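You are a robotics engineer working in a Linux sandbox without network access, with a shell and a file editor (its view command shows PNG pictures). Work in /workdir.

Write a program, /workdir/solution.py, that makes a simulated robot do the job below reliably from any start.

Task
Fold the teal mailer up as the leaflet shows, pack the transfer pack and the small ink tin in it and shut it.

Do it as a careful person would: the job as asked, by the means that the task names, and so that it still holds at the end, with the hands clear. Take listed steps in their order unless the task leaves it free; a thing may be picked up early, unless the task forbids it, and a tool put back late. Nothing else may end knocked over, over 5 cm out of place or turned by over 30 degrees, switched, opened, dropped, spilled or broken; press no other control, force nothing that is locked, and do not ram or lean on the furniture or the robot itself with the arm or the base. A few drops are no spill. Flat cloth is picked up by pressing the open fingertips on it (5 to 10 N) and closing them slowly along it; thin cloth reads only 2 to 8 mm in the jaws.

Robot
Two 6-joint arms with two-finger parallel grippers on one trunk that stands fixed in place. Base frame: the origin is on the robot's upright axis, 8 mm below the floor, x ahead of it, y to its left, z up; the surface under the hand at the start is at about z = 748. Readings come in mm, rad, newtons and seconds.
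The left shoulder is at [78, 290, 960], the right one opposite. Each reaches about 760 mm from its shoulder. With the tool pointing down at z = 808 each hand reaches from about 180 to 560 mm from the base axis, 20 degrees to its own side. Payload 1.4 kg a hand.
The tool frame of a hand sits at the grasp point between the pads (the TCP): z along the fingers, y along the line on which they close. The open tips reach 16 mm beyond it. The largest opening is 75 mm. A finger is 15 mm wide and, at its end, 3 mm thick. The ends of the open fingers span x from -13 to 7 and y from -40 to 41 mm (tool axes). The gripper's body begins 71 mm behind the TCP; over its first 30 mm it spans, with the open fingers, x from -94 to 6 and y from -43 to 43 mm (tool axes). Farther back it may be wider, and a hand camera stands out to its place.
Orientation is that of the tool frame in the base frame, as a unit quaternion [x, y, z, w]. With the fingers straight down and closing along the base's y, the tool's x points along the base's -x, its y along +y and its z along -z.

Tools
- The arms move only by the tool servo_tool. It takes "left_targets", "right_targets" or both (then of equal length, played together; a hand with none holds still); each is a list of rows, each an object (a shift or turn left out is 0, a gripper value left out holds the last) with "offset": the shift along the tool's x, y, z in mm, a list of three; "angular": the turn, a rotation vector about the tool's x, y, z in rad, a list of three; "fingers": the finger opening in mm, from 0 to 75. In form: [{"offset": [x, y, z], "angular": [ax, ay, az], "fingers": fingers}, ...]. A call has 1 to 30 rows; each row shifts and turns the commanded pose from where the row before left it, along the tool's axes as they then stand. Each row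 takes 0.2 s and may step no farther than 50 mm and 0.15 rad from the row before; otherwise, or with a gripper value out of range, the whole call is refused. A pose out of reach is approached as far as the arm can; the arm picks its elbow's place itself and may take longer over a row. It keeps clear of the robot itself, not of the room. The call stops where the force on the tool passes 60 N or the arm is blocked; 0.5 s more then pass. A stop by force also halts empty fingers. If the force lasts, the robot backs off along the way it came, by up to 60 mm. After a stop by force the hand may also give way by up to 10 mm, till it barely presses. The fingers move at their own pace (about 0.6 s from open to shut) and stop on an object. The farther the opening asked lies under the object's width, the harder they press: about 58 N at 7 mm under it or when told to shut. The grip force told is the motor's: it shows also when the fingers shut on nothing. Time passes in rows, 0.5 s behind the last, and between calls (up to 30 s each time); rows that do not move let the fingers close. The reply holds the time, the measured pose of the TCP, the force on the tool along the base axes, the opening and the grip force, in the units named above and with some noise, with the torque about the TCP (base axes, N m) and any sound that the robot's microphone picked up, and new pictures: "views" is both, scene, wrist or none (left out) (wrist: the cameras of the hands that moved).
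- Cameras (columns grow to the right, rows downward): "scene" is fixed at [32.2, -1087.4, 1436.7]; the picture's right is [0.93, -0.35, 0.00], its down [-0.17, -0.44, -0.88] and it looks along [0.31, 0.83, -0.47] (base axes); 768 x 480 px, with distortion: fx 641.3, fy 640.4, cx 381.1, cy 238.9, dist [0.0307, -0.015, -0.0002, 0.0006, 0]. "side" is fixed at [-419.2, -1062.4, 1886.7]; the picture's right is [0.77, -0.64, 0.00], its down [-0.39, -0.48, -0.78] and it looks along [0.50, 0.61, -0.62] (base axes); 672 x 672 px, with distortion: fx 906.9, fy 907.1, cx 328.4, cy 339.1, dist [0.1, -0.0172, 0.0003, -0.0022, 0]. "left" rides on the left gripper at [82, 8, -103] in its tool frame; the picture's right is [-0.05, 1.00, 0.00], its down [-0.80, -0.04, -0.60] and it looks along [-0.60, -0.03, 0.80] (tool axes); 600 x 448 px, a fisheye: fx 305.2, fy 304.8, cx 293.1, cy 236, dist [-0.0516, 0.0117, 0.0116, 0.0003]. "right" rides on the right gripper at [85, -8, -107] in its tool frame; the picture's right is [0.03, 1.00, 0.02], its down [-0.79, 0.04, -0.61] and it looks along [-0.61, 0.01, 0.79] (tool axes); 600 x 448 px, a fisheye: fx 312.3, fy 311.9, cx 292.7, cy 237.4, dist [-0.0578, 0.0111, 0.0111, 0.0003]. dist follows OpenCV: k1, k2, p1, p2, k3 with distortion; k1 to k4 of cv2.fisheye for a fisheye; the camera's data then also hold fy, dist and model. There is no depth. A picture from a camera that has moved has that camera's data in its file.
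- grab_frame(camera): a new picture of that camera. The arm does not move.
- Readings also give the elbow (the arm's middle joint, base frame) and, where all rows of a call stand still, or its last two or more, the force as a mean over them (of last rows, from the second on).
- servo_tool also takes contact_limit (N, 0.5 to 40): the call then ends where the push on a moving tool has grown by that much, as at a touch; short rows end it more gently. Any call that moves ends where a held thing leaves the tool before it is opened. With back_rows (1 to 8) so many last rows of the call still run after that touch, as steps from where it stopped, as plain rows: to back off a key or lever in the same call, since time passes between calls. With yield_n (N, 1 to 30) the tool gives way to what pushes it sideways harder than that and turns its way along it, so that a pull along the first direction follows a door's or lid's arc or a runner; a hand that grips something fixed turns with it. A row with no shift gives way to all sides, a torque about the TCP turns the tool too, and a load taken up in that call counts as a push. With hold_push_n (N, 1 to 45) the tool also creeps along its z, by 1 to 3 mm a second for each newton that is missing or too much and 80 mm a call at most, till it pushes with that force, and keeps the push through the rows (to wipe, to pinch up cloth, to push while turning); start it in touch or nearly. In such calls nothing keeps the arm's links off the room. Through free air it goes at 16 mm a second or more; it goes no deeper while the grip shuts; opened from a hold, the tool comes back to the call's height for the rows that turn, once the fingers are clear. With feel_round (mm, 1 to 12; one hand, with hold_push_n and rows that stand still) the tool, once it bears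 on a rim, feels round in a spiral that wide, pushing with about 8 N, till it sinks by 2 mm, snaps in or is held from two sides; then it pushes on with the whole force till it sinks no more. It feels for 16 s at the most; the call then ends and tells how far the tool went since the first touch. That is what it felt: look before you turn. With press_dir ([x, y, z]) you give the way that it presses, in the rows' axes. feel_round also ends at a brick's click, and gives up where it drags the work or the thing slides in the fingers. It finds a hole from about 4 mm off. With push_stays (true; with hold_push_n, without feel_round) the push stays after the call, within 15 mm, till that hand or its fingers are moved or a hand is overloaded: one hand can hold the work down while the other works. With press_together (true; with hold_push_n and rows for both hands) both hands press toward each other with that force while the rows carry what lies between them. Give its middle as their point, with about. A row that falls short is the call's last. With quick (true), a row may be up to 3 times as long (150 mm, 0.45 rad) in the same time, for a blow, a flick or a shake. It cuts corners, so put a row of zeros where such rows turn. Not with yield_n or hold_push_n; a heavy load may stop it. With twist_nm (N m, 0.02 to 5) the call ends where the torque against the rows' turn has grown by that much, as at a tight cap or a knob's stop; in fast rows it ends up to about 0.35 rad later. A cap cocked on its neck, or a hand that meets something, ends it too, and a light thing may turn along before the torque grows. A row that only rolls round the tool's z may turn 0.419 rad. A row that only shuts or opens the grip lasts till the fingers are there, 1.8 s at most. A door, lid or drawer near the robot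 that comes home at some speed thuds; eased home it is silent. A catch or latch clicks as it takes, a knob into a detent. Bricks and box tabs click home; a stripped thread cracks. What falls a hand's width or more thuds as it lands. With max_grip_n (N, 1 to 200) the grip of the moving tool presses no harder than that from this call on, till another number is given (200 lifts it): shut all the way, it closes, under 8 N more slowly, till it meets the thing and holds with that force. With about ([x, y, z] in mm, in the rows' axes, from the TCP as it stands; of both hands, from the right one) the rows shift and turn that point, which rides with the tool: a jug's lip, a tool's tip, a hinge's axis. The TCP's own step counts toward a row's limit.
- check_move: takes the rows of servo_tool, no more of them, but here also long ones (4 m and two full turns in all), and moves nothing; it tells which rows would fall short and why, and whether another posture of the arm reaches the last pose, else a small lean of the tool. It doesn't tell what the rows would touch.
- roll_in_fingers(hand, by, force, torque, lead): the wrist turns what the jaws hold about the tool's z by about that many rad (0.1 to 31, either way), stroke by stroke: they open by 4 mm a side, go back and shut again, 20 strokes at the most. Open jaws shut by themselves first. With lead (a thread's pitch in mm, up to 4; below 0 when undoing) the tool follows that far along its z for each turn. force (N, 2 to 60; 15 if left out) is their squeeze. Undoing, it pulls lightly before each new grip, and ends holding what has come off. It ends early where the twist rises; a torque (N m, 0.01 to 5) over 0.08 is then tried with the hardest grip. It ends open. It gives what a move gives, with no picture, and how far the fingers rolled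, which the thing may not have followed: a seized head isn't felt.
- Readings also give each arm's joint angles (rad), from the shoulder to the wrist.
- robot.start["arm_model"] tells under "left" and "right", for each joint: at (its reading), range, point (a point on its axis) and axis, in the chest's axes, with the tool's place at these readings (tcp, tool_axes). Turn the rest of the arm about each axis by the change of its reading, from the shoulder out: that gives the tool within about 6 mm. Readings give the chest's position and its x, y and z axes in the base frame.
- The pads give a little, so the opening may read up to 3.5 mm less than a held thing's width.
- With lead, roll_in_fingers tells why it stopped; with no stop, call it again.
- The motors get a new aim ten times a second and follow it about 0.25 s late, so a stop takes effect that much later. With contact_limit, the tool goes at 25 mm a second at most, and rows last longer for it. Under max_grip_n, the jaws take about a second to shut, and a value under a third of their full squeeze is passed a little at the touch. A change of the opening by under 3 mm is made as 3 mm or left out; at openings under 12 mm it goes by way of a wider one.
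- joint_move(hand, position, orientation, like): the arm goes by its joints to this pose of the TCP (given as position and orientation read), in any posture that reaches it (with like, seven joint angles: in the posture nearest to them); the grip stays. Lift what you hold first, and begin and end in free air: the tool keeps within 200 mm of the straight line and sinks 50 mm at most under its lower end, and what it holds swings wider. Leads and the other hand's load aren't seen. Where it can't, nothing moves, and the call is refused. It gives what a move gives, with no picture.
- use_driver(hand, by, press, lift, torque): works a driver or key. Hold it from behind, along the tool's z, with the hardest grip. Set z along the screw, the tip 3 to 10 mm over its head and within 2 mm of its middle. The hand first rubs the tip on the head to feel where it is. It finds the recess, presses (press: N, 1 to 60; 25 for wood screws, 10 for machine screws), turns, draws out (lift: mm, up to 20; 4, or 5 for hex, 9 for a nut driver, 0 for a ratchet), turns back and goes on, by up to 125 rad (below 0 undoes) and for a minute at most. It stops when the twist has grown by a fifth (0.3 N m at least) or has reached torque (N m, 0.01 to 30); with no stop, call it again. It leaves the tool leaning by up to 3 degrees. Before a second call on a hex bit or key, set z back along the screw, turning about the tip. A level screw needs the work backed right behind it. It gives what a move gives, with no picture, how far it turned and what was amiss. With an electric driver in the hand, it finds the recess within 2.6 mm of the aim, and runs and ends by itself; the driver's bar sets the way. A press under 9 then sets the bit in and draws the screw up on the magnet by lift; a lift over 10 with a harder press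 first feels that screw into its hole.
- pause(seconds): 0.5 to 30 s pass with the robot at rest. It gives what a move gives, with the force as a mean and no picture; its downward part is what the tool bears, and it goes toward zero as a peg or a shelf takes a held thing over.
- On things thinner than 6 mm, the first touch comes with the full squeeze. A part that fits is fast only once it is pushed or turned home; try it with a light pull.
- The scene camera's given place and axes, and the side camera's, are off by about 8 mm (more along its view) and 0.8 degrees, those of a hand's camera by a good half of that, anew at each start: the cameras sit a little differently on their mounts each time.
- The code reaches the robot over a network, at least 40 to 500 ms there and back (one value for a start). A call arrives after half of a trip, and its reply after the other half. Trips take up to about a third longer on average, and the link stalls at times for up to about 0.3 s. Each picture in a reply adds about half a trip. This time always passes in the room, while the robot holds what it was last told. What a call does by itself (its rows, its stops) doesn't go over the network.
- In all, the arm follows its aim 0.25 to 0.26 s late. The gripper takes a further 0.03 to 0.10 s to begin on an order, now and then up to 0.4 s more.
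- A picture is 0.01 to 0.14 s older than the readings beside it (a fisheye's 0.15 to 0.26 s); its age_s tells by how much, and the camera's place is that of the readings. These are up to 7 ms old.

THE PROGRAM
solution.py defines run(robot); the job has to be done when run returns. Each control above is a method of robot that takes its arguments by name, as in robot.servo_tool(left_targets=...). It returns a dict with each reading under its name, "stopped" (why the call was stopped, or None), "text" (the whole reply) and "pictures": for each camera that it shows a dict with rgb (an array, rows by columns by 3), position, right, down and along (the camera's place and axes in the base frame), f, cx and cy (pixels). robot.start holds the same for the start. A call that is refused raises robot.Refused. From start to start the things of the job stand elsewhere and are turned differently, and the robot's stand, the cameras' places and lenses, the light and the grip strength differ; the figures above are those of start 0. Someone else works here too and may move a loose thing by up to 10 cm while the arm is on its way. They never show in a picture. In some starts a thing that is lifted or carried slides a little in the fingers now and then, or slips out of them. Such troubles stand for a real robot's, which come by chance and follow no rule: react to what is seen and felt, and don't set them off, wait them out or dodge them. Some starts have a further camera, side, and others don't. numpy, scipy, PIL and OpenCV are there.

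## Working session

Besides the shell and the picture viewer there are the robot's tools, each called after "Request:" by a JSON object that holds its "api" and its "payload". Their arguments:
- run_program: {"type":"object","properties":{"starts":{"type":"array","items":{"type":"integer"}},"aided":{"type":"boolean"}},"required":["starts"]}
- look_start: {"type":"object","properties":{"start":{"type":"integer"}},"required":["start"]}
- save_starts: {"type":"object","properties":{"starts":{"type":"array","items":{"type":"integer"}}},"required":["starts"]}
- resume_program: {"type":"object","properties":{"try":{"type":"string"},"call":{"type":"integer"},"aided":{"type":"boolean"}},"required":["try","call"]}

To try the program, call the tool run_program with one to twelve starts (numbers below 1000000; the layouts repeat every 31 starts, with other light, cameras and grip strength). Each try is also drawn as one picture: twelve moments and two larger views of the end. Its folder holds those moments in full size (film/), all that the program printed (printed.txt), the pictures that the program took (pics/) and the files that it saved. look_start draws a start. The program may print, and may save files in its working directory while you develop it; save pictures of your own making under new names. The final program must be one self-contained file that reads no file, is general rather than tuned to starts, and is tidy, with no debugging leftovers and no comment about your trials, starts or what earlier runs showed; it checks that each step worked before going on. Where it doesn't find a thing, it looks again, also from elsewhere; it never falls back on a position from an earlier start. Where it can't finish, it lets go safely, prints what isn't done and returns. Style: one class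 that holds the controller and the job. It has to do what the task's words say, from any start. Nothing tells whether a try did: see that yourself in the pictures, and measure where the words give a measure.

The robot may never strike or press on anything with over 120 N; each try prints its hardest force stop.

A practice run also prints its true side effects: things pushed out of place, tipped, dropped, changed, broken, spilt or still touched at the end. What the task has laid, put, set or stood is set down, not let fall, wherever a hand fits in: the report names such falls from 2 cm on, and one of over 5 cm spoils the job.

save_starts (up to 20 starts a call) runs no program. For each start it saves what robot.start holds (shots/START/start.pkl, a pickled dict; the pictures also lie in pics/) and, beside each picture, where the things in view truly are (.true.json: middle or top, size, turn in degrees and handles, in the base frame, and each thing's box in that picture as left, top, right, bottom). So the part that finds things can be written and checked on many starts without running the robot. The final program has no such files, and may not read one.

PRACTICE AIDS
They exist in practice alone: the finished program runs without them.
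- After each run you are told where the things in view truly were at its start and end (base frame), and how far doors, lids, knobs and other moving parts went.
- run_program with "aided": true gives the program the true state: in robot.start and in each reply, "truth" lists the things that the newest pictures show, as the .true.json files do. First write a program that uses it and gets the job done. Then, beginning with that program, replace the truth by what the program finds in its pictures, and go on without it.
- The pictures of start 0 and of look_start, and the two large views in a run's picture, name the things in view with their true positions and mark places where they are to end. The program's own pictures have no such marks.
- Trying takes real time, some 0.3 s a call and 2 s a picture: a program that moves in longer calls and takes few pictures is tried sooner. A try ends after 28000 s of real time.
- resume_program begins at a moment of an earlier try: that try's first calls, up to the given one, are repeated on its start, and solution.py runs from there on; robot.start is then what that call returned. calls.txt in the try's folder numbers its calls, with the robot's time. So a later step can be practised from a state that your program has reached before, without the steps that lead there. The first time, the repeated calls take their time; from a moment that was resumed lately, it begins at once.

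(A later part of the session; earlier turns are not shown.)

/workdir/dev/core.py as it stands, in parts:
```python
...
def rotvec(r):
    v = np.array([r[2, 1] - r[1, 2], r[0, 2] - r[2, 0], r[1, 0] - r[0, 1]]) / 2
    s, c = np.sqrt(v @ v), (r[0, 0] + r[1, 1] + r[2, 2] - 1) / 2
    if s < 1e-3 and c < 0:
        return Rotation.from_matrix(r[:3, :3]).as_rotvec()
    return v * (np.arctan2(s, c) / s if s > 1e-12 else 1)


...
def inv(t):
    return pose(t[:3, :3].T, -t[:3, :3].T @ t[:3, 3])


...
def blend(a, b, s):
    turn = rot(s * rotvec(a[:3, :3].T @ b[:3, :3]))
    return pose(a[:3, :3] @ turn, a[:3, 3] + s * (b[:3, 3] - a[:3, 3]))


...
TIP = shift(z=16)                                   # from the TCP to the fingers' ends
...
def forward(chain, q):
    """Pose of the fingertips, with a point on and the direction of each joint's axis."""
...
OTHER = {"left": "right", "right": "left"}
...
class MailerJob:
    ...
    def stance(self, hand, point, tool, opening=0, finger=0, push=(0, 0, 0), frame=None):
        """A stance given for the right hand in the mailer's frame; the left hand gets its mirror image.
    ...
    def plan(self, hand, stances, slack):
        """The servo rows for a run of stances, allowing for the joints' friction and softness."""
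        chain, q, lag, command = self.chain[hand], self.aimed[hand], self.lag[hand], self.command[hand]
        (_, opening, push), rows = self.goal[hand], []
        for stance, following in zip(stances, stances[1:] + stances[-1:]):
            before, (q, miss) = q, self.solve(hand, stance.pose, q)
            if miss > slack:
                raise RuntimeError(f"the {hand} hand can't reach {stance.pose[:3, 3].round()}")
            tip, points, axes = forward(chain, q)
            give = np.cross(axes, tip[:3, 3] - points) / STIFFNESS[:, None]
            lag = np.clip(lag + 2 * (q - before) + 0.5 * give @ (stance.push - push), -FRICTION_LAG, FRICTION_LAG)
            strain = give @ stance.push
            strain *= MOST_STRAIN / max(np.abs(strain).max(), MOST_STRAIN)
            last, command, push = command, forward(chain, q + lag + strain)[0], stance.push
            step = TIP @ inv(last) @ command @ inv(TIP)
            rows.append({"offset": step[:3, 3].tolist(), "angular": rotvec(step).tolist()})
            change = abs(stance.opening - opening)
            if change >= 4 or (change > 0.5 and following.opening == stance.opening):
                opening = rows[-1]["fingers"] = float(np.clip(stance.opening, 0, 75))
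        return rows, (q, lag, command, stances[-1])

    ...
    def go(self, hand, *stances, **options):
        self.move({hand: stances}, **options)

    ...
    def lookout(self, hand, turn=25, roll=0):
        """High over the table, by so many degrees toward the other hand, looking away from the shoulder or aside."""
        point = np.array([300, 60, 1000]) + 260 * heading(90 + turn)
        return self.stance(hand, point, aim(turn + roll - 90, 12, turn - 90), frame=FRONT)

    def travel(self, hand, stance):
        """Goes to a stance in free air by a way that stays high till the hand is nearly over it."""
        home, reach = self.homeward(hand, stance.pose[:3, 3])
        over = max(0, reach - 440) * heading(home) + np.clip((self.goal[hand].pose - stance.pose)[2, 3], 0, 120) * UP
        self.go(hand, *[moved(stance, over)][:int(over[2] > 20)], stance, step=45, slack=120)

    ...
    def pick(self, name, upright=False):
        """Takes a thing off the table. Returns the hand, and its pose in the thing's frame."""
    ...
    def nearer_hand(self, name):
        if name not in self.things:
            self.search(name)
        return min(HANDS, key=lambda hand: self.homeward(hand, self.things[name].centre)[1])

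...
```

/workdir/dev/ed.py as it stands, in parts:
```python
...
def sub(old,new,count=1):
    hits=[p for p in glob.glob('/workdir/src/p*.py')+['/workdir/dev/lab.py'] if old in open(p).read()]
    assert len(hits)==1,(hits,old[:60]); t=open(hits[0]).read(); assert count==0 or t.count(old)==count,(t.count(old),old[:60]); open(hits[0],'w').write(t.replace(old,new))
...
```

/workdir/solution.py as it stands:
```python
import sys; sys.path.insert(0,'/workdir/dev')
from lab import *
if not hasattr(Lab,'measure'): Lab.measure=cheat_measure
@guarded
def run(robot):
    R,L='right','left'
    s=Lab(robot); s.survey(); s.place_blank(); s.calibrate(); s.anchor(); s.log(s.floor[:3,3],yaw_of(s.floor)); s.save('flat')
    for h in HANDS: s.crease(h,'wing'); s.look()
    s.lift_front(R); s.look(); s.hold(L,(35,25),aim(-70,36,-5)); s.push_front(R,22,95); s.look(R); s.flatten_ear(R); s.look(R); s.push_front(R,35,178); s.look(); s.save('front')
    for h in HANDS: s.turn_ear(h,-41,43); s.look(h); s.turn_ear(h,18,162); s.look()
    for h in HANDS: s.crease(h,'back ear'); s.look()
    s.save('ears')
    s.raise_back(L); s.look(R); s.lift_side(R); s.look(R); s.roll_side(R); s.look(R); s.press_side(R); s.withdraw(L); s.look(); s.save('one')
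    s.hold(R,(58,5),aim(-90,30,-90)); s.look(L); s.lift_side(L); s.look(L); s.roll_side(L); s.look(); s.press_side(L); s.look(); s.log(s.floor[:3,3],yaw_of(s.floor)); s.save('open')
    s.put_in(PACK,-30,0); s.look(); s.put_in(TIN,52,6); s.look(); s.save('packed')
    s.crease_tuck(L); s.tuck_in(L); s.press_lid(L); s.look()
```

```bash
cd /workdir && cat src/p5_placing.py src/p6_folding.py
```

```text
    # ---------------------------------------------------------- the pack and the tin

    def table(self):
        return self.floor[2, 3] - HALF_CARD

    def reaches(self, hand, *stances):
        farther = shift(*(-5 * heading(self.homeward(hand, stances[0].pose[:3, 3])[0])))
        return all(self.solve(hand, farther @ stance.pose, self.easy_posture(hand, stance))[1] < 1 for stance in stances)

    def spot(self, views):
        """Notes where the pack and the tin lie, by the pictures that agree and see them from nearest."""
        seen = {}
        for view in views:
            for name, things in things_in(view, self.table()).items():
                seen.setdefault(name, []).extend((t, np.linalg.norm(t.centre - view["pose"][:3, 3]) ** -3) for t in things
                                                 if min(self.homeward(hand, t.centre)[1] for hand in HANDS) < 700)
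        for name, things in seen.items():
            if things:
                self.things[name] = max(things, key=lambda a: a[1] + sum(w for t, w in things if np.linalg.norm(t.centre - a[0].centre) < 30))[0]

    def grasp(self, hand, name, upright):
        """Open fingers on the table, astride a thing, as upright as the arm's reach allows."""
        thing = self.things[name]
        home = self.homeward(hand, thing.centre)[0]
        best = home + 0.2 * wrap(yaw_of(self.goal[hand].pose) - home)
        sides = sorted((thing.yaw, thing.yaw + 180), key=lambda side: abs(wrap(side - best))) if name == PACK else [home]
        leans = [(lean, tilt) for lean in (0, 9, 18, 26, 34, -10, -20) for tilt in (0, 3, -3, 7, -7, 11, -11)
                 if not upright or (0 <= lean <= 18 and abs(tilt) <= 3)]
        for lean, tilt in sorted(leans, key=lambda x: abs(x[0] - 4) + 4 * abs(x[1])):
            for side in sides:
                stance = Stance(pose(aim(side) @ rot([tilt * DEG, -lean * DEG, 0]), thing.centre), 75, -UP)
                stance = stance._replace(pose=shift(z=40 * abs(tilt) * DEG) @ stance.pose)
                if self.reaches(hand, stance, raised(stance, 60)):
                    return stance
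        raise RuntimeError(f"the {name} is out of reach")

    def pick(self, name, upright=False):
        """Takes a thing off the table. Returns the hand, and its pose in the thing's frame."""
        for _ in range(5):
            hand, expected = self.nearer_hand(name), self.things[name]
            stance = self.grasp(hand, name, upright)
            self.travel(hand, raised(stance, 60))
            self.settle()
            del self.things[name]
            self.spot([self.view(hand)])
            if name in self.things and np.linalg.norm(self.things[name].centre - expected.centre) < 20:
                break
        else:
            raise RuntimeError(f"the {name} wasn't found under the hand")
        stance, thing = self.grasp(hand, name, upright), self.things.pop(name)
        self.go(hand, raised(stance, 30))
        self.go(hand, pushing(stance, 0), pushing(stance, 2.5), pushing(stance, 2.5), step=10)
        height = (self.tip(hand) - stance.pose)[2, 3]
        if height > 11:
            raise RuntimeError(f"a finger came down on the {name}")
        stance = raised(stance, height + 3)
        self.go(hand, stance, stance)
        self.shut_on(hand, THING_GRIP)
        side = yaw_of(stance.pose)
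        held = inv(flat_pose(*thing.centre, side)) @ self.tip(hand)
        held[1, 3], held[2, 3] = 0, held[2, 3] - height
        self.go(hand, raised(self.goal[hand], 22), step=15)
        self.check_held(hand, name)
        return hand, held, thing

    def shut_on(self, hand, force):
        self.reply = self.robot.servo_tool(**{f"{hand}_targets": [{"fingers": 0}] + [{}] * 3}, max_grip_n=force)
        self.goal[hand] = self.goal[hand]._replace(opening=0)

    def check_held(self, hand, name):
        if not 40 < self.width(hand) < 68:
            raise RuntimeError(f"the {name} isn't in the fingers")

    def set_down(self, hand, *stances):
        """Lowers what a hand holds till it bears on what is under it, and lets go."""
        last = stances[-1]._replace(push=-2 * UP)
        self.go(hand, *stances, last, last, step=12)
        free = Stance(pose(last.pose[:3, :3], (*last.pose[:2, 3], self.tip(hand)[2, 3] + 1)), self.width(hand) + 9, np.zeros(3))
        self.goal[hand] = last._replace(opening=self.width(hand))
        self.go(hand, free, free, free, raised(free, 25), raised(free, 85), step=20, max_grip_n=200)

    def set_aside(self, name, clear):
        """Moves a thing to the nearest spot of the table that a chart gives as clear."""
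        hand, thing, grid = self.nearer_hand(name), self.things[name], table_grid(self.table(), CELL)
        reach = np.linalg.norm((grid - self.chain[hand]["point"][0])[..., :2], axis=2)
        spare = np.min([clear - 12, self.ground - 15, self.room - 20], 0) - thing.length / 2
        cost = np.linalg.norm(grid - thing.centre, axis=2) + 4 * np.maximum(np.abs(reach - 340) - 100, 0) - 20 * np.minimum(spare, 0)
        spot = grid.reshape(-1, 3)[(cost + 1e4 * (grid[..., 0] < 250)).argmin()]
        hand, held, thing = self.pick(name)
        side = self.homeward(hand, spot)[0]
        down = Stance(flat_pose(*spot, side) @ held, 0, np.zeros(3))
        self.go(hand, raised(down, 20), step=22, slack=40)
        self.set_down(hand, down)
        self.things[name] = thing._replace(centre=spot, yaw=side)

    def nearer_hand(self, name):
        if name not in self.things:
            self.search(name)
        return min(HANDS, key=lambda hand: self.homeward(hand, self.things[name].centre)[1])

    def put_in(self, name, x, aside):
        """Sets a thing down in the open box at a place along its width, coming down a little aside of that."""
        def at(x, y, z):
            frame = self.floor @ flat_pose(x, y, z + HALF_CARD, 90 - 90 * SIDE[hand])
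            return Stance(frame @ held, 0, np.zeros(3))

        if self.homeward(self.nearer_hand(name), self.things[name].centre)[1] > 490:
            self.set_aside(name, distance_from(draw_blank([self.floor])))
        hand, held, _ = self.pick(name, upright=True)
        self.go(hand, raised(self.goal[hand], 30), at(190 * SIDE[hand], -25, 78), at(x + aside, -15, 78), step=25, slack=60)
        self.check_held(hand, name)
        self.set_down(hand, at(x + aside, 1, 70), at(x + aside, 1, 8), at(x, 1, 4), at(x, 1, 0))

    # ---------------------------------------------------------- placing the mailer

    def work_place(self):
        """The place nearest to the handiest one where the blank has room and its floor lies on the table."""
        def cost(place):
            crowded = max(0, 10 - look_up(self.room, apply(place, RIM)).min())
            over = max(0, 12 - look_up(self.ground, apply(place, np.c_[PANELS["floor"][3], np.zeros(4)])).min())
            return np.linalg.norm(place[:2, 3] - (WORK_X, 0)) + 3 * abs(yaw_of(place) + 90) + 3 * crowded + 1.5 * over

        return min((flat_pose(WORK_X + x, y, self.floor[2, 3], yaw) for x in range(-18, 25, 6) for y in range(-30, 31, 15)
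                    for yaw in (-96, -93, -90, -87, -84)), key=cost)

    def slide(self, nooks, places):
        """Slides the blank through some places with both hands' fingertips on the table, in two of its nooks."""
        def at(hand, place, out=0, push=(0, 0, 0)):
            nook = nooks[HANDS.index(hand)]
            point = apply(place, nook[:3] + out * heading(nook[3]) - HALF_CARD * UP)
            home, reach = self.homeward(hand, point)
            return Stance(pose(aim(home, np.interp(reach, (380, 465, 490, 570), (-10, 0, 8, 30)), home), point), 0, np.array(push))

        def along(hand):
            tips = np.array([[at(h, place).pose[:3, 3] for place in places] for h in (hand, OTHER[hand])])
            pushes = 2.4 * unit(np.gradient(tips[0], axis=0)) + 0.8 * unit(tips[1] - tips[0]) - 2 * UP
            return [at(hand, place, 0, push) for place, push in zip(places, pushes)]

        self.move({hand: [raised(at(hand, places[0], 16), 65)] for hand in HANDS})
        self.settle()
        for hand in HANDS:
            self.sight(hand)
        if apart(self.floor, places[0]) > 25:
            return
        first, last = self.floor, places[-1]
        inward = {hand: -2 * UP - 3 * first[:3, :3] @ heading(nook[3]) for hand, nook in zip(HANDS, nooks)}
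        self.move({hand: [raised(at(hand, first, 16), 15)] for hand in HANDS})
        self.move({hand: [at(hand, first, 12), at(hand, first, 12, -2 * UP), at(hand, first, 0, inward[hand]), *along(hand),
                          along(hand)[-1], at(hand, last), raised(at(hand, last, 5), 25)] for hand in HANDS}, 14)
        self.floor = last

    def place_blank(self):
        """Turns the blank's front to the robot, with the pack and the tin out of its way."""
        target = self.work_place()
        for _ in range(12):
            there = np.linalg.norm((self.floor - target)[:2, 3]) < 14 and abs(wrap(yaw_of(self.floor) - yaw_of(target))) < 4
            shoulders = [self.chain[hand]["point"][0] for hand in HANDS]
            strokes = [] if there else plan_strokes(self.floor, target, shoulders, self.ground, self.room)
            swept = draw_blank([self.floor] + [place for _, places in strokes for place in places])
            clear = np.minimum(distance_from(swept) - 25, distance_from(draw_blank([target])) - 50)
            in_way = [name for name, t in self.things.items() if look_up(clear, [t.centre])[0] < t.length / 2]
            if not in_way and not strokes:
                break
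            try:
                if in_way:
                    self.set_aside(in_way[0], clear)
                else:
                    self.slide(*strokes[0])
            except self.failures as trouble:
                self.recover(trouble)
            self.find_blank()
        if apart(self.floor, target) > 45:
            raise RuntimeError("the blank couldn't be brought within reach of both hands")

    # ---------------------------------------------------------- bending card

    def hold(self, hand, spot, tool, press=20, other=None):
        """Presses the mailer on the table at a spot, while the other hand may go to a stance."""
        down = self.stance(hand, (*spot, 3), tool, push=-UP)
        self.let_go()
        self.move({hand: [raised(down, 75), raised(down, 12)], **({OTHER[hand]: [other]} if other else {})})
        self.go(hand, pushing(down, 0), pushing(down, press), step=12)

    def let_go(self):
        for hand in HANDS:
            if self.goal[hand].push.any():
                self.go(hand, pushing(self.goal[hand], 0), raised(self.goal[hand], 75))

    def shortfall(self, hand):
        """The force that it takes to keep the fingertips as far from their goal as they are."""
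        tip, points, axes = forward(self.chain[hand], self.aimed[hand])
        lever = np.cross(axes, tip[:3, 3] - points)
        return np.linalg.solve(lever.T @ (lever / STIFFNESS[:, None]), (self.goal[hand].pose - self.tip(hand))[:3, 3])

    def braced(self, hand, stances, step=14):
        """Moves a hand while the other, if it is pressing the mailer down, pushes back against it."""
        held = self.goal[OTHER[hand]]
        counter = [held._replace(push=np.r_[-0.7 * s.push[:2], held.push[2]]) for s in stances]
        self.move({hand: stances, **({OTHER[hand]: counter} if held.push[2] < 0 else {})}, step, sliding=3)

    def bend(self, hand, stance_at, stages, force=2.5, most=20.0):
        """Pushes a panel along a path, stage by stage, learning from the hand's lag how hard to push.

        The path's stances carry the direction of the push.
        """
        for a, b in zip(stages, stages[1:]):
            self.braced(hand, [pushing(stance_at(angle), force) for angle in ((a + b) / 2, b)])
            force = np.clip(force + self.shortfall(hand) @ stance_at(b).push + 0.7, 1, most)

    def unbend(self, hand, stance_at, start, end):
        """Goes back along the path with the panel as it springs back."""
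        force = np.linalg.norm(self.goal[hand].push)
        self.braced(hand, [pushing(stance_at(start + share * (end - start)), force * max(0, 0.8 - share))
                           for share in np.linspace(0.2, 1, 5)], 20)

    def pry(self, hand, edge_at, top, lean=8, grab=6):
        """Lifts a flat panel by one fingertip against its edge, far enough for its crease to keep a set."""
        def at(angle, out=0, rise=0, inward=0, down=0):
            point = edge_at(angle) + (out, 0, rise - 1.2)
            return self.stance(hand, point, rot([0, 6 * DEG, 0]) @ aim(-90, lean, -90), 60, -1, (-inward * grab / 6, 0, -down))

        self.travel(hand, at(0, 4, 30))
        self.go(hand, at(0, 4, 3), at(0, 4, down=2), step=10)
        self.go(hand, *[at(0, inward=f, down=2) for f in (2, 4, 6)], at(0, inward=6, down=1),
                *[at(s * top, inward=f, down=d) for s, f, d in ((0.16, 6, 0), (0.33, 6, -1), (0.6, 5, 0), (1, 4, 2))],
                at(top, inward=3, down=2), at(0.6 * top), at(0.45 * top, 12), step=14)

    def turn_over(self, hand, on_flap, top, lean, grab=6, lifted=75, low=17):
        """Lifts a flap at the blank's side and pushes it inward. on_flap(back from its edge, z, angle) is a point on it."""
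        def at(angle, out=0):
            over, past = np.interp(angle, (70, 95), (0, 1)), max(angle - 90, 0) * DEG
            point = (1 - over) * (on_flap(0, -2, angle) + (out, 0, -14)) + over * on_flap(14, -4, angle)
            tool = rot([0, np.interp(angle, (90, 150), (10, 22)) * DEG, 0]) @ aim(-90, lean, -90)
            return self.stance(hand, point, tool, np.interp(angle, (70, 130), (70, 25)), -1, (-np.cos(past), 0, -np.sin(past)))

        self.pry(hand, lambda angle: on_flap(0, 0, angle), lifted, lean, grab)
        self.go(hand, pushing(at(low + 3, 12), 0), pushing(at(low), 0))
        self.bend(hand, at, [a for a in (low, 50, 85, 120, 150, 177) if a < top] + [top], force=1.5)
        self.unbend(hand, at, top, top / 3)
        self.go(hand, raised(at(top / 3), 50))

    def crease(self, hand, flap):
        """Folds a wing or a back ear of the flat blank right over, so that it springs back to upright."""
        panel = f"right {flap}"
        edge, y, lean, spot, tool = {"wing": (146.5, 192, 30, (55, 160), aim(-60, 34, -35)),
                                     "back ear": (157, 88, 14, (40, 66), aim(-80, 24, -25))}[flap]
        self.hold(OTHER[hand], spot, tool, other=self.overview(hand))
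        self.look(hand)
        self.turn_over(hand, lambda back, z, angle: placed(panel, (edge - back, y, z), {panel: angle}), 178, lean)
        self.angles[f"{hand} {flap}"] = 90.0

    def lift_front(self, hand):
        """Raises the front wall a little by its ear."""
        ear = "right front ear"

        def at(angle, opening=0, out=0, bent=48):
            tool = rot([-angle * DEG, 0, 0]) @ rot([0, 42 * DEG, 0]) @ aim(-90, 12, -90)
            return self.stance(hand, placed(ear, (135 + out, -97, 0), {"front": angle, ear: bent}), tool, opening)

        self.hold(OTHER[hand], (20, -10), aim(-90, 25, 0), other=self.overview(hand))
        self.look(hand)
        self.pry(hand, lambda angle: placed(ear, (157, -90, 0), {ear: angle}), 75)
        self.go(hand, at(0, 40, 35, 40), at(0, 40, 0, 40), at(0, 8), at(0), at(0), at(0))
        if self.width(hand) < 1:
            raise RuntimeError("the front wall's ear wasn't caught")
        self.go(hand, *[at(angle) for angle in (18, 36, 53, 53, 53, 40, 25)], at(25, 20), at(25, 20, 50))
        self.angles.update({"front": 25.0, f"{hand} front ear": 32.0})

    def push_front(self, hand, start, top):
        """Pushes the front wall inward from one angle to another."""
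        def at(angle, out=0):
            over, past = np.interp(angle, (70, 95), (0, 1)), max(angle - 90, 0) * DEG
            point = ((1 - over) * (placed("front", (22, -124.4, -2), {"front": angle}) - (0, out, 14))
                     + over * placed("front", (22, -111, -4), {"front": angle}))
            tool = rot([np.interp(angle, (90, 150), (10, 22)) * DEG, 0, 0]) @ aim(0, 42, 0)
            return self.stance(hand, point, tool, np.interp(angle, (70, 130), (70, 25)), 1, (0, np.cos(past), -np.sin(past)))

        self.go(hand, raised(at(start, 12), 70), pushing(at(start, 12), 0))
        self.bend(hand, at, [start - 7] + [a for a in (45, 65, 85, 105, 125, 145, 162, 177) if start < a < top] + [top])
        self.unbend(hand, at, top, 0.4 * top)
        self.go(hand, raised(at(0.4 * top, 5), 70))
        self.angles["front"] = 0.5 * top

    def flatten_ear(self, hand):
        """Straightens the ear by which the front wall was lifted; bent, it would prop the wall up."""
        def at(wall, ear, off=0):
            point = placed("right front ear", (146, -85, 4 + off), {"front": wall, "right front ear": ear})
            return self.stance(hand, point, aim(-90, 5, 0))

        self.go(hand, raised(at(50, 30, 20), 50), at(50, 30, 20))
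        self.go(hand, at(48, 15), at(45, 0), at(42, -12), at(50, 30, 20), step=10)
        self.go(hand, raised(at(50, 30, 20), 50))

    def turn_ear(self, hand, start, end):
        """Turns a front ear on the standing wall, pinched from above. The wrist needs two goes for all the way."""
        ear = "right front ear"

        def at(angle, opening=0):
            point = placed(ear, (141, -95, 0), {"front": 88, ear: angle})
            return self.stance(hand, point, rot([2 * DEG, 0, 0]) @ aim(angle - 180 * (end > 90)), opening)

        rest = 0.56 * end - 6
        self.hold(OTHER[hand], (52, 25), aim(-80, 34, -5), other=raised(at(start, 40), 60))
        self.go(hand, at(start, 40), at(start, 8), at(start), at(start), at(start))
        self.go(hand, *[at(angle) for angle in np.linspace(start, end, 8)], at(end), at(end))
        self.go(hand, *[at(angle) for angle in np.linspace(end, rest, 5)], at(rest, 20), raised(at(rest, 20), 60))
        self.angles[f"{hand} front ear"] = rest

    def back_ear(self, hand, angle, lean, opening=0, out=0, press=0):
        """The stance that pinches an upright back ear, with the back wall at an angle."""
        tool = aim(-90, lean, -90)
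        point = placed("right back ear", (134, 90, 0), {"back": angle, "right back ear": 90}) - out * tool[:, 2]
        return self.stance(hand, point, tool, opening, push=-press * UP)

    def lay_lid_back(self, hand, start, end):
        """Bends the lid back on the held back wall, which takes the wings out of the hands' way."""
        def at(angle, force=0):
            tilt = (self.angles["back"] + angle) * DEG
            point = placed("lid", (15, 205, 3), {"back": self.angles["back"], "lid": angle})
            return self.stance(hand, point, aim(-85, 38, -70), push=(0, force * np.sin(tilt), -force * np.cos(tilt)))

        clear = self.stance(hand, (50, 30, 135), aim(-85, 38, -70))
        self.go(hand, clear, at(start + 10))
        self.go(hand, at(start - 25, 2.5), at(end, 3.5), at(end, 3.5), at(end / 2), step=14)
        self.angles["lid"] = end / 2
        self.go(hand, clear)

    def raise_back(self, hand):
        """Raises the back wall by its ears, hand over hand. The given hand is left holding it upright."""
        first, half = OTHER[hand], 44
        self.let_go()
        self.move({first: [self.back_ear(first, 0, 3, 50, 70)], hand: [self.back_ear(hand, half, 25, 0, 90)]})
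        self.go(first, *[self.back_ear(first, 0, 3, opening) for opening in (50, 8, 0, 0, 0)])
        self.go(first, *[self.back_ear(first, a, 3 + a, press=2) for a in np.linspace(0, half, 4)])
        self.angles["back"] = half
        self.lay_lid_back(hand, 0, -56)
        self.go(hand, self.back_ear(hand, half, 3, 50, 70), *[self.back_ear(hand, half, 3, opening) for opening in (50, 8, 0, 0, 0)])
        self.go(first, *[self.back_ear(first, half, 3 + half, opening) for opening in (0, 40)], self.back_ear(first, half, 35, 40, 100))
        self.go(hand, *[self.back_ear(hand, a, 3 + a - half, press=a / 8 - 2) for a in np.linspace(half, 91, 5)])
        self.angles["back"] = 90.0
        self.lay_lid_back(first, -25, -75)

    def lift_side(self, hand):
        def on_flap(back, z, angle):
            return placed("right inner", (234 - back, 8, z), {"right outer": angle / 2, "right top": angle / 4, "right inner": angle / 4})

        self.turn_over(hand, on_flap, 140, 25, grab=4.5, lifted=85, low=12)

    def roll_side(self, hand):
        """Rolls a side wall over the ears with the open fingers astride it, squeezes it and draws its tabs down."""
        def at(x, z, lean, opening, inward=0, down=0):
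            tool = rot([0, lean * DEG, 0]) @ aim(-90, np.interp(z, (22, 45), (28, 38)) if x < 120 else 38, -90)
            return self.stance(hand, (x, (38 - z) / 1.5, z), tool, opening, -1, (-inward, 0, -down))

        self.clicks = 0
        self.go(hand, raised(at(270, 22, 40, 50), 78), at(270, 22, 40, 50))
        self.braced(hand, [at(215, 28, 40, 50), at(170, 50, 40, 50, 1.5), at(130, 50, 40, 50, 3, 1), at(106, 46, 40, 50, 5, 3)])
        self.braced(hand, [at(106, 42, 20, 45, 4, 5), at(106, 34, 0, 36, 2, 5), at(106, 25, 0, 20, 1, 3)], 8)
        self.braced(hand, [at(100, 25, 0, 0, 0, 3)] * 4, 8)
        self.go(hand, at(100, 22, 0, 0, 0, 22), sliding=3)
        for grip in (10, 5, 2):
            if self.clicks < 2:
                self.go(hand, *[at(100, 22, 0, 0, 0, down) for down in (22, 22, 19, 22, 19, 22)], sliding=3, max_grip_n=grip)
        self.withdraw(hand)
        self.angles.update({f"{hand} {part}": 90.0 for part in ("outer", "top", "inner")})

    def press_side(self, hand):
        """Presses a rolled side wall home from above."""
        top = self.stance(hand, (100, -8, WALL + 3), aim(0), 44, push=-UP)
        self.go(hand, raised(top, 35), raised(top, 8))
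        self.go(hand, pushing(top, 0), pushing(top, 20), pushing(top, 20), pushing(top, 0), raised(top, 35), step=12)

    def withdraw(self, hand, opening=30, by=90):
        """Opens the fingers and draws them back along their length."""
        eased = pushing(self.goal[hand], 0)
        self.go(hand, eased, sliding=3)
        self.go(hand, eased._replace(opening=opening), Stance(eased.pose @ shift(-0.15 * by, 0, -by), opening, eased.push),
                sliding=3, max_grip_n=200)

    # ---------------------------------------------------------- shutting

    def on_wing(self, hand, lid, lean, opening=0, out=0, press=0):
        tool = aim(-90, lean, -90)
        point = placed("right wing", (126, 200, 0), {"back": 90, "lid": lid, "right wing": 90}) - out * tool[:, 2]
        return self.stance(hand, point, tool, opening, push=-press * UP)

    def on_tuck(self, hand, lid, tuck, opening=0, out=0):
        point = placed("tuck", (25, 262 + out, 0), {"back": 90, "lid": lid, "tuck": tuck})
        return self.stance(hand, point, rot([(lid + tuck) * DEG, 0, 0]) @ aim(0, 22, 0), opening)

    def astride(self, hand, lid, tuck, opening, down=0):
        """Open fingers over the tuck flap's crease, the near tip on the flap."""
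        point = placed("tuck", (20, 279, -2), {"back": 90, "lid": lid, "tuck": tuck})
        tool = rot([(lid - np.interp(tuck, (40, 100), (5, 27))) * DEG, 0, 0]) @ aim(0, 36, 0)
        return self.stance(hand, point - 5 * tool[:, 2], tool, opening, 1, -down * UP)

    def steady(self, hand):
        """Holds the box down by the top of a side wall, leaning out of the lid's way."""
        top = self.stance(hand, (101, -25, WALL + 4), rot([0, 30 * DEG, 0]) @ aim(-90, 15, -90), push=-UP)
        self.go(hand, moved(raised(top, 60), 35 * SIDE[hand] * self.floor[:3, 0]), raised(top, 10))
        self.go(hand, pushing(top, 0), pushing(top, 16), step=12)

    def crease_tuck(self, hand):
        """Bends the tuck flap, pinched by one hand, after the other has brought the lid up by its wing."""
        def wing(lid, *more, **named):
            return self.on_wing(helper, lid, 15 + lid - start, *more, **named)

        helper, start = OTHER[hand], self.angles["lid"]
        self.go(helper, wing(start, 50, 60), *[wing(start, opening) for opening in (50, 8, 0, 0, 0)])
        self.go(helper, *[wing(lid, press=4) for lid in np.linspace(start, 28, 6)], wing(16, press=2))
        self.angles["lid"] = 14
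        self.go(hand, self.stance(hand, (150, 20, 250), aim(0, 32, 0), 50), self.on_tuck(hand, 14, 0, 50, 65))
        self.go(hand, *[self.on_tuck(hand, 14, 0, opening) for opening in (50, 8, 0, 0, 0)])
        self.withdraw(helper, 20, 50)
        self.steady(helper)
        self.go(hand, *[self.on_tuck(hand, *angles) for angles in ((12, 20), (6, 45), (0, 70), (-15, 100), (-15, 100),
                                                                   (0, 70), (18, 54), (28, 50), (15, 50))])
        self.angles.update(lid=6, tuck=49)
        self.go(hand, self.on_tuck(hand, 15, 50, 30), self.on_tuck(hand, 15, 50, 30, 60))

    def tuck_in(self, hand):
        """Folds the tuck flap right under between the open fingers, and swings it down behind the front wall."""
        def at(*more):
            return self.astride(hand, *more)

        start = at(self.angles["lid"], self.angles["tuck"], 66)
        self.go(hand, raised(self.goal[hand], 30), raised(start, 22))
        self.settle()
        self.measure([self.view(hand)])
        self.go(hand, start, at(11, 75, 66, 2.5), at(16, 100, 60, 4.5), at(18, 115, 56, 5),
                at(20, 122, 40, 5), at(20, 128, 31, 4), at(20, 128, 31, 3), step=10, sliding=2)
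        self.angles.update(lid=73, tuck=120)
        self.go(hand, *[at(lid, 128, 31, 2) for lid in (40, 58, 73)], sliding=2)

    def press_lid(self, hand):
        def at(lid, lean, opening, down=0):
            tool = rot([lean * DEG, 0, 0]) @ aim(0, 25, 0)
            return self.stance(hand, placed("lid", (20, 222, -2), {"back": 90, "lid": lid}) - 3 * tool[:, 2], tool, opening, -1, -down * UP)

        self.go(hand, at(76, 20, 40, 1), at(78, 5, 50, 1), *[at(90, 5, 50, down) for down in (2, 6, 12, 12, 0)],
                raised(at(90, 5, 50), 50), step=10, sliding=2)
        self.angles.update(lid=90, tuck=90)
```

```bash
cd /workdir && cat dev/lab.py dev/dry.py dev/ed.py dev/mk.sh L
```

```text
import os,pickle,time,glob,traceback
os.system('/workdir/dev/mk.sh')
from core import *
np.set_printoptions(suppress=True,linewidth=200,precision=1)
NAMES={'back':'back wall','front':'front wall','lid':'lid','tuck':'tuck flap'}; SH={'back':'B','front':'F','lid':'lid','tuck':'tuck'}
for sd in HANDS:
    for n,t,k in(('back ear','back ear','be'),('front ear','front ear','fe'),('outer','outer wall','o'),('top','wall top','t'),('inner','inner wall','i'),('wing','lid wing','w')):
        NAMES[f'{sd} {n}']=f'{sd} {t}'; SH[f'{sd} {n}']=sd[0].upper()+k
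KEYS=set(pickle.load(open('/workdir/shots/8/start.pkl','rb')))|{'truth','stopped','text','pictures'}
class Spy:
    def __init__(s,robot,lab): s._r=robot; s.lab=lab; s.start=robot.start; s.Refused=robot.Refused
    def __getattr__(s,n):
        f=getattr(s._r,n)
        def g(**k):
            s.lab.calls+=1; r=f(**k)
            if 'truth' in r and r.get('pictures'): s.lab.truth.update({t['name']:t for t in r['truth']})
            for key in r:
                if key not in KEYS and not any(w in key for w in('joints allow','mean force','taken')): s.lab.log('   KEY',key,r[key])
            return r
        return g
class Lab(MailerJob):
    def __init__(s,robot,resume=None):
        s.logf=open('log.txt','w'); s.shots=[]; s.calls=0; s.truth={}; s.t0=time.time()
        if resume:
            s.__dict__.update(pickle.load(open(glob.glob(f'/workdir/runs/{resume}.pkl')[0],'rb'))); s.robot=Spy(robot,s); s.views=[]; s.failures=(RuntimeError,robot.Refused); s.things=getattr(s,'things',{})
            s.goal={h:g._replace(push=g.push*np.ones(3)) for h,g in s.goal.items()}
        else: super().__init__(Spy(robot,s))
    def log(s,*a): print(*a,file=s.logf,flush=True)
    def save(s,name):
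        pickle.dump({k:v for k,v in s.__dict__.items() if k not in('robot','logf','shots','t0','auto','show','nmove','zoom','views','failures')},open(name+'.pkl','wb')); s.log('SAVED',name,'call',s.calls,'clock',s.reply['clock'],'real',round(time.time()-s.t0))
    clicks=0; last={}; auto=None; zoom=0; show=(); nmove=0
    def move(s,*a,**k):
        try: super().move(*a,**k)
        finally:
            if s.auto:
                f=[f for f in traceback.extract_stack() if f.name not in('move','go')][-1]; s.nmove+=1
                s.peek(f'{s.nmove} {f.name}',s.auto,show=s.show=='all' or s.nmove in s.show)
    def own(s,h): return apply(inv(s.floor),s.tip(h)[:3,3])*[SIDE[h],1,1]
    def true_floor(s):
        m=s.truth['teal mailer']; return flat_pose(*m['centre'],m['yaw'])
    def anchor(s): s.world=s.floor@inv(s.true_floor())
    def cheat(s):
        z=s.floor[2,3]; s.floor=s.world@s.true_floor(); s.floor[2,3]=z
        s.angles.update({k:s.truth['teal mailer '+n]['now'] for k,n in NAMES.items() if 'teal mailer '+n in s.truth})
    def shot(s,im,tag):
        im=cv2.resize(im,(480,360),interpolation=cv2.INTER_AREA); cv2.putText(im,tag,(5,20),0,.6,(0,0,255),2); s.shots.append(im)
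        S=s.shots+[s.shots[0]*0]*(-len(s.shots)%4); cv2.imwrite('m.png',np.vstack([np.hstack(S[i:i+4]) for i in range(0,len(S),4)]))
    def peek(s,tag,cams=('scene',),show=True):
        T={}
        for c in cams:
            r=s.robot.grab_frame(camera=c); T.update({t['name']:t for t in r.get('truth',[])}); p=r['pictures'][c]; im=p['rgb'][...,::-1]
            if c in('scene','side'):
                u=project(p,apply(s.floor,[0,30,80]),camera_pose(p)); w=520*p['f']/np.linalg.norm(s.floor[:3,3]-p['position'])
                im=cv2.warpAffine(im,np.array([[w/480,0,u[0]-w/2],[0,w/480,u[1]-w*3/8]]),(480,360),flags=cv2.INTER_CUBIC|cv2.WARP_INVERSE_MAP)
            elif s.zoom:
                u=project(p,apply(s.read_pose(c),[0,0,0]),camera_pose(p)); w=s.zoom
                im=cv2.warpAffine(im,np.array([[w/480,0,u[0]-w/2],[0,w/480,u[1]-w*3/8]]),(480,360),flags=cv2.INTER_CUBIC|cv2.WARP_INVERSE_MAP)
            if show: s.shot(im,tag)
        a=' '.join(f"{SH[k]}={T['teal mailer '+n]['now']:.0f}" for k,n in NAMES.items() if 'teal mailer '+n in T and abs(T['teal mailer '+n]['now']-s.last.get(k,0))>1.6 and not s.last.update({k:T['teal mailer '+n]['now']}))
        m=T.get('teal mailer'); mm=''
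        if m and hasattr(s,'world'):
            d=inv(s.floor)@s.world@s.true_floor(); mm=f"box{d[:3,3].round().astype(int)} yaw{yaw_of(d):.0f} tilt{m['tilt']}"
        s.log(tag,'|',a,'|',mm,*[f"{h[0]}{s.own(h).round().astype(int)} e{(s.floor[:3,:3].T@(s.tip(h)-s.goal[h].pose)[:3,3]*[SIDE[h],1,1]).round().astype(int)} f{(s.floor[:3,:3].T@s.reply[h+'_contact_force']*[SIDE[h],1,1]).round().astype(int)} w{s.width(h):.0f} g{s.reply[h+'_grasp_force']:.0f}" for h in HANDS if s.own(h)[2]<280])
def on(name,p,**a):
    A=dict.fromkeys(PANELS,0.); A.update({k.replace('_',' '):v for k,v in a.items()}); return apply(panel_poses(np.eye(4),A)[name],p)
def traced(name,after=None):
    f=getattr(Lab,name)
    if f.__name__=='g': return
    def g(s,*a,**k):
        try: return f(s,*a,**k)
        finally: after(s,name,*a)
    setattr(Lab,name,g)
def place_log(s,name,*a):
    m=s.truth['teal mailer']
    s.log(name,*[x[:,:2].astype(int).tolist() if isinstance(x,np.ndarray) else x for x in a[:1]],'est',s.floor[:3,3].round(),round(yaw_of(s.floor)),'true',np.array(m['centre']),m['yaw'],*[f"{n[-4:]}{t.centre[:2].round()}{(t.centre-s.truth[n]['centre'])[:2].round()}" for n,t in s.things.items() if n in s.truth and name!='slide'])
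def _view(s,name):
    v=MailerJob.view(s,name); tag=[f.name for f in traceback.extract_stack() if f.name not in('_view','g','sight','<listcomp>')][-1]
    pickle.dump(dict({k:x for k,x in v.items() if k not in('rgb','chroma','teal','clear')},clear=cv2.imencode('.png',v['clear'].astype(np.uint8))[1],truth=dict(s.truth),floor=s.floor,angles=dict(s.angles),world=getattr(s,'world',None),tag=tag,tip=s.tip(name)),open(f'v{s.calls:03d}_{name}.pkl','wb')); return v
Lab.view=_view
def load_views(run,tag=None):
    out=[]
    for f in sorted(glob.glob(f'/workdir/runs/{run}/v[0-9]*.pkl')):
        d=pickle.load(open(f,'rb')); a,b=os.path.split(f)
        if tag and d['tag'] not in tag: continue
        v=make_view({**d,'rgb':cv2.imread(f'{a}/pics/{b[1:-4]}.png')[...,::-1]},d['pose']); out.append({**d,**v,'clear':cv2.imdecode(d['clear'],0).astype(np.float32),'file':a.split('/')[-1]+' '+b[1:-4]})
    return out
def montage(ims,cols,f='a'):
    ims=ims+[ims[0]*0]*(-len(ims)%cols); cv2.imwrite(f'/workdir/v/{f}.png',np.vstack([np.hstack(ims[i:i+cols]) for i in range(0,len(ims),cols)]))
def guarded(f):
    def run(robot):
        try: f(robot)
        except Exception as e: print(repr(e)[:300],repr(e.__context__ or "")[:150],[(x.name,x.lineno) for x in traceback.extract_tb(e.__traceback__) if x.name not in('g','go','move','mv','p2')][1:],file=sys.stdout if hasattr(robot,'lab') else open('err.txt','w'))
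    return run
import sys
def truth_line(s):
    a=' '.join(f"{SH[k]}={s.truth['teal mailer '+n]['now']:.0f}" for k,n in NAMES.items() if 'teal mailer '+n in s.truth and abs(s.truth['teal mailer '+n]['now']-s.last.get(k,0))>2.6 and not s.last.update({k:s.truth['teal mailer '+n]['now']}))
    d=inv(s.floor)@s.world@s.true_floor(); return f"{a} | box{d[:2,3].round().astype(int)} yaw{yaw_of(d):.0f} "
def cheat_measure(s,views,*a,**k):
    s.log([f.name for f in traceback.extract_stack() if f.name not in('look','cheat_measure','g')][-1],s.calls,truth_line(s)); s.cheat()
"""dry run of solution.py on a perfect robot without physics: reach, row limits, arm clearance, names"""
import sys,runpy,symtable,builtins,os
os.makedirs('/tmp/dry',exist_ok=True); os.chdir('/tmp/dry')
import lab
from lab import *
def names(t,G):
    for sy in t.get_symbols():
        if t.get_name()!='top' and sy.is_global() and sy.is_referenced() and sy.get_name() not in G and not hasattr(builtins,sy.get_name()): print('UNDEFINED',sy.get_name(),'in',t.get_name())
    for c in t.get_children(): names(c,G)
names(symtable.symtable(open('/workdir/dev/core.py').read(),'c','exec'),vars(lab))
class Fake:
    Refused=ValueError
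    start=pickle.load(open('/workdir/shots/8/start.pkl','rb'))
    def servo_tool(s,**k):
        for h in HANDS:
            for r in k.get(h+'_targets',[]):
                if np.linalg.norm(r.get('offset',0))>50 or np.linalg.norm(r.get('angular',0))>.15: print('ROW TOO LONG',h,r)
        return s.pause()
    def pause(s,**k):
        L=s.lab; r=dict(L.reply); r['stopped']=None
        for h in HANDS:
            T=forward(L.chain[h],L.aimed[h])[0]@inv(TIP); r[h+'_position']=T[:3,3]; r[h+'_orientation']=Rotation.from_matrix(T[:3,:3]).as_quat()
            r[h+'_joint angles']=np.insert(L.aimed[h],2,0); r[h+'_gripper_width']=max(2,L.goal[h].opening); r['heard']='click, click'
        return r
    joint_move=pause
    def grab_frame(s,camera): return s.start
BN=['fore']*7+['wrist']+['rail']*6+['body']*3+['cam']*3
F=Fake(); init=Lab.__init__
def i2(s,*a,**k): init(s,*a,**k); sight(s,'left'); F.lab=s; s.card=(6,); s.worst=999; s.dry=True; s.warn=''
Lab.__init__=i2; plan=Lab.plan
def p2(s,h,st,slack):
    q=s.aimed[h]
    for x in st:
        q2,miss=s.solve(h,x.pose,q)
        if miss>slack: print('UNREACH',h,apply(inv(s.floor),x.pose[:3,3]),np.round(inverse(s.chain[h],x.pose,q)[0],2).tolist()); break
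        q=q2; t,pp,ax=forward(s.chain[h],q); A=arm_balls(s.chain[h],q+np.cross(ax,t[:3,3]-pp)@x.push/STIFFNESS)
        if ((A[:,0]-A[:,3]<155)&(A[:,2]-A[:,3]<842)).any(): s.warn='SHELF'
        if (arm_balls(s.chain[h],q)@[0,0,1,-1]<s.floor[2,3]+5).any(): s.warn='TABLE'
        A0=arm_balls(s.chain[h],inverse(s.chain[h],x.pose,q)[0])
        for n,t in panel_poses(s.floor,s.angles).items():
            p=apply(inv(t),A0[:,:3]); ol=PANELS[n][3].astype(np.float32)
            d=np.hypot([max(0,-cv2.pointPolygonTest(ol,(float(a),float(b)),True)) for a,b in p[:,:2]],p[:,2])-1.5-A0[:,3]
            if d.min()<s.card[0]: s.card=(round(d.min()),h,BN[d.argmin()],n)
        s.balls[h].append(A)
    return plan(s,h,st,slack)
Lab.plan=p2
seen=set()
def print(*a):
    if str(a) not in seen: seen.add(str(a)); builtins.print(*a)
def pk(s,tag,*a,**k):
    if s.worst<25: print(tag,'arms',round(s.worst),*s.pair)
    if s.warn: print(tag,s.warn)
    if len(s.card)>1: print(tag,'card',*s.card)
    s.card=(6,); s.worst=999; s.warn=''
def mv(s,*a,**k):
    s.balls={h:[arm_balls(s.chain[h],inverse(s.chain[h],s.command[h],s.aimed[h])[0])] for h in HANDS}
    MailerJob.move(s,*a,**k)
    for i in range(1,max(map(len,s.balls.values()))):
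        A,B=(b[min(i,len(b)-1)] for b in s.balls.values()); D=np.linalg.norm(A[:,None,:3]-B[None,:,:3],axis=2)-A[:,None,3]-B[None,:,3]
        if D.min()<s.worst: s.worst=D.min(); s.pair=[BN[i] for i in np.unravel_index(D.argmin(),D.shape)]
    f=[f for f in traceback.extract_stack() if f.name not in('mv','go','g','run','_run_code','_run_module_code','run_path','<module>','<lambda>','attempt')]; pk(s,'>'.join(x.name for x in f)+f':{traceback.extract_stack()[-2].lineno if not f else f[-1].lineno}')
Lab.move=mv; Lab.peek=pk; Lab.cheat=lambda s:None

import json,core
def layout(n):
    T={}
    for f in glob.glob(f'/workdir/shots/{n}/pics/*.true.json'): T.update({t['name']:t for t in json.load(open(f))['things']})
    return T
def sight(s,h,anew=False):
    if s.floor is None: s.truth=T; s.floor=s.true_floor(); s.world=np.eye(4)
    s.sightings.append((h,)); return True
def spot(s,v):
    if not hasattr(s,'mem'): s.mem={n:Thing(np.r_[T[n]['centre'][:2],s.table()],T[n]['yaw'],*T[n]['size'][:2]) for n in(PACK,TIN)}
    s.mem.update(s.things); s.things.update(s.mem)
def chart(v,M,th):
    x=table_grid(0,CELL)[...,0].astype(np.float32); c=float((M@MIDDLE)[0,3]); return x-(c-205),max(c+280,700)-x
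Lab.sight=sight; Lab.spot=spot; Lab.view=lambda s,h:None; core.chart_table=chart; Lab.check_held=lambda *a:None; Lab.measure=lambda *a,**k:None
for n in ([] if 'n' in sys.argv else range(31) if 'all' in sys.argv else sys.argv[1:] or [8]):
    T=layout(n); builtins.print(n,end=' '); runpy.run_path('/workdir/solution.py')['run'](F)
print('dry done')
import glob
def sub(old,new,count=1):
    hits=[p for p in glob.glob('/workdir/src/p*.py')+['/workdir/dev/lab.py'] if old in open(p).read()]
    assert len(hits)==1,(hits,old[:60]); t=open(hits[0]).read(); assert count==0 or t.count(old)==count,(t.count(old),old[:60]); open(hits[0],'w').write(t.replace(old,new))
def method(new):
    """replace a function or method of the same name"""
    import re
    new=new.strip('\n')+'\n'; head=re.match(r'( *)def (\w+)\(',new); ind=head[1]
    pat=re.compile(r'^'+ind+r'def '+head[2]+r'\(.*?\n(?=\n+ {0,%d}\S|\Z)'%len(ind),re.S|re.M)
    hits=[p for p in glob.glob('/workdir/src/p*.py') if pat.search(open(p).read())]; assert len(hits)==1,(hits,head[2])
    t=open(hits[0]).read(); open(hits[0],'w').write(pat.sub(lambda m:new,t,1))
#!/bin/bash
cd /workdir; cat src/p*.py > dev/core.py
#!/bin/bash
rm -f /workdir/v/m.png; for d in $(ls -d /workdir/runs/* | sort | tail -${1:-1}); do echo ${d##*/}; sed -E 's/ tilt0//; s/ w0 g[0-9]+//g; s/ g-?0\b//g; s/ [A-Za-z]+=-?1\b//g; s/\[ +/[/g; s/ +/ /g; s/ yaw-?0 / /; s/([0-9])\.([] ])/\1\2/g' $d/log.txt; tail -5 $d/printed.txt; cat $d/err.txt 2>/dev/null; cp $d/m.png /workdir/v/m.png 2>/dev/null; done
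```

```bash
cd /workdir && cat > /tmp/e.py <<'EOF'
import sys; sys.path.insert(0,'/workdir/dev')
from ed import *
sub("""        hand, held, _ = self.pick(name, upright=True)
""","""        idle = OTHER[self.nearer_hand(name)]
        self.go(idle, self.lookout(idle, 5), step=40, slack=60)
        hand, held, _ = self.pick(name, upright=True)
""")
sub("stance, step=45, slack=120)","stance, step=36, slack=120)")
EOF
python3 /tmp/e.py; python3 dev/dry.py 5 20 2>&1 | grep -v card | cut -c1-200
```

```text
5 lift_front:1189 SHELF
20 ROW TOO LONG left {'offset': [-44.97206996974004, 28.29394604473569, 15.6243724793742], 'angular': [-0.020245919250504455, -0.07962171817012191, -0.07527958711205335], 'fingers': 75.0}
dry done
```

View /workdir/start0/pics/000_scene.png

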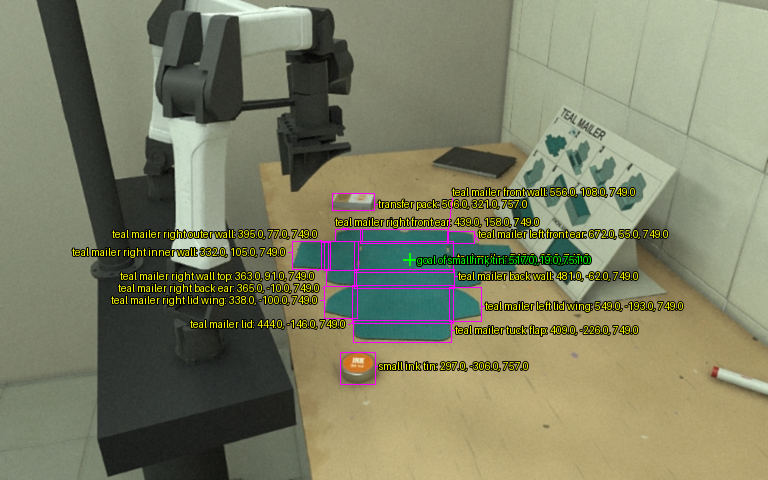

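```bash
cd /workdir && cat > /tmp/e.py <<'EOF'
import sys; sys.path.insert(0,'/workdir/dev')
from ed import *
sub("""            last, command, push = command, forward(chain, q + lag + strain)[0], stance.push
            step = TIP @ inv(last) @ command @ inv(TIP)
""","""            step = TIP @ inv(command) @ forward(chain, q + lag + strain)[0] @ inv(TIP)
            step = blend(np.eye(4), step, 1 / max(1, np.linalg.norm(step[:3, 3]) / 49, np.linalg.norm(rotvec(step)) / 0.148))
            command, push = command @ inv(TIP) @ step @ TIP, stance.push
""")
EOF
python3 /tmp/e.py; python3 dev/dry.py 5 20 2>&1 | grep -v card | cut -c1-200
```

```text
5 lift_front:1190 SHELF
20 dry done
```

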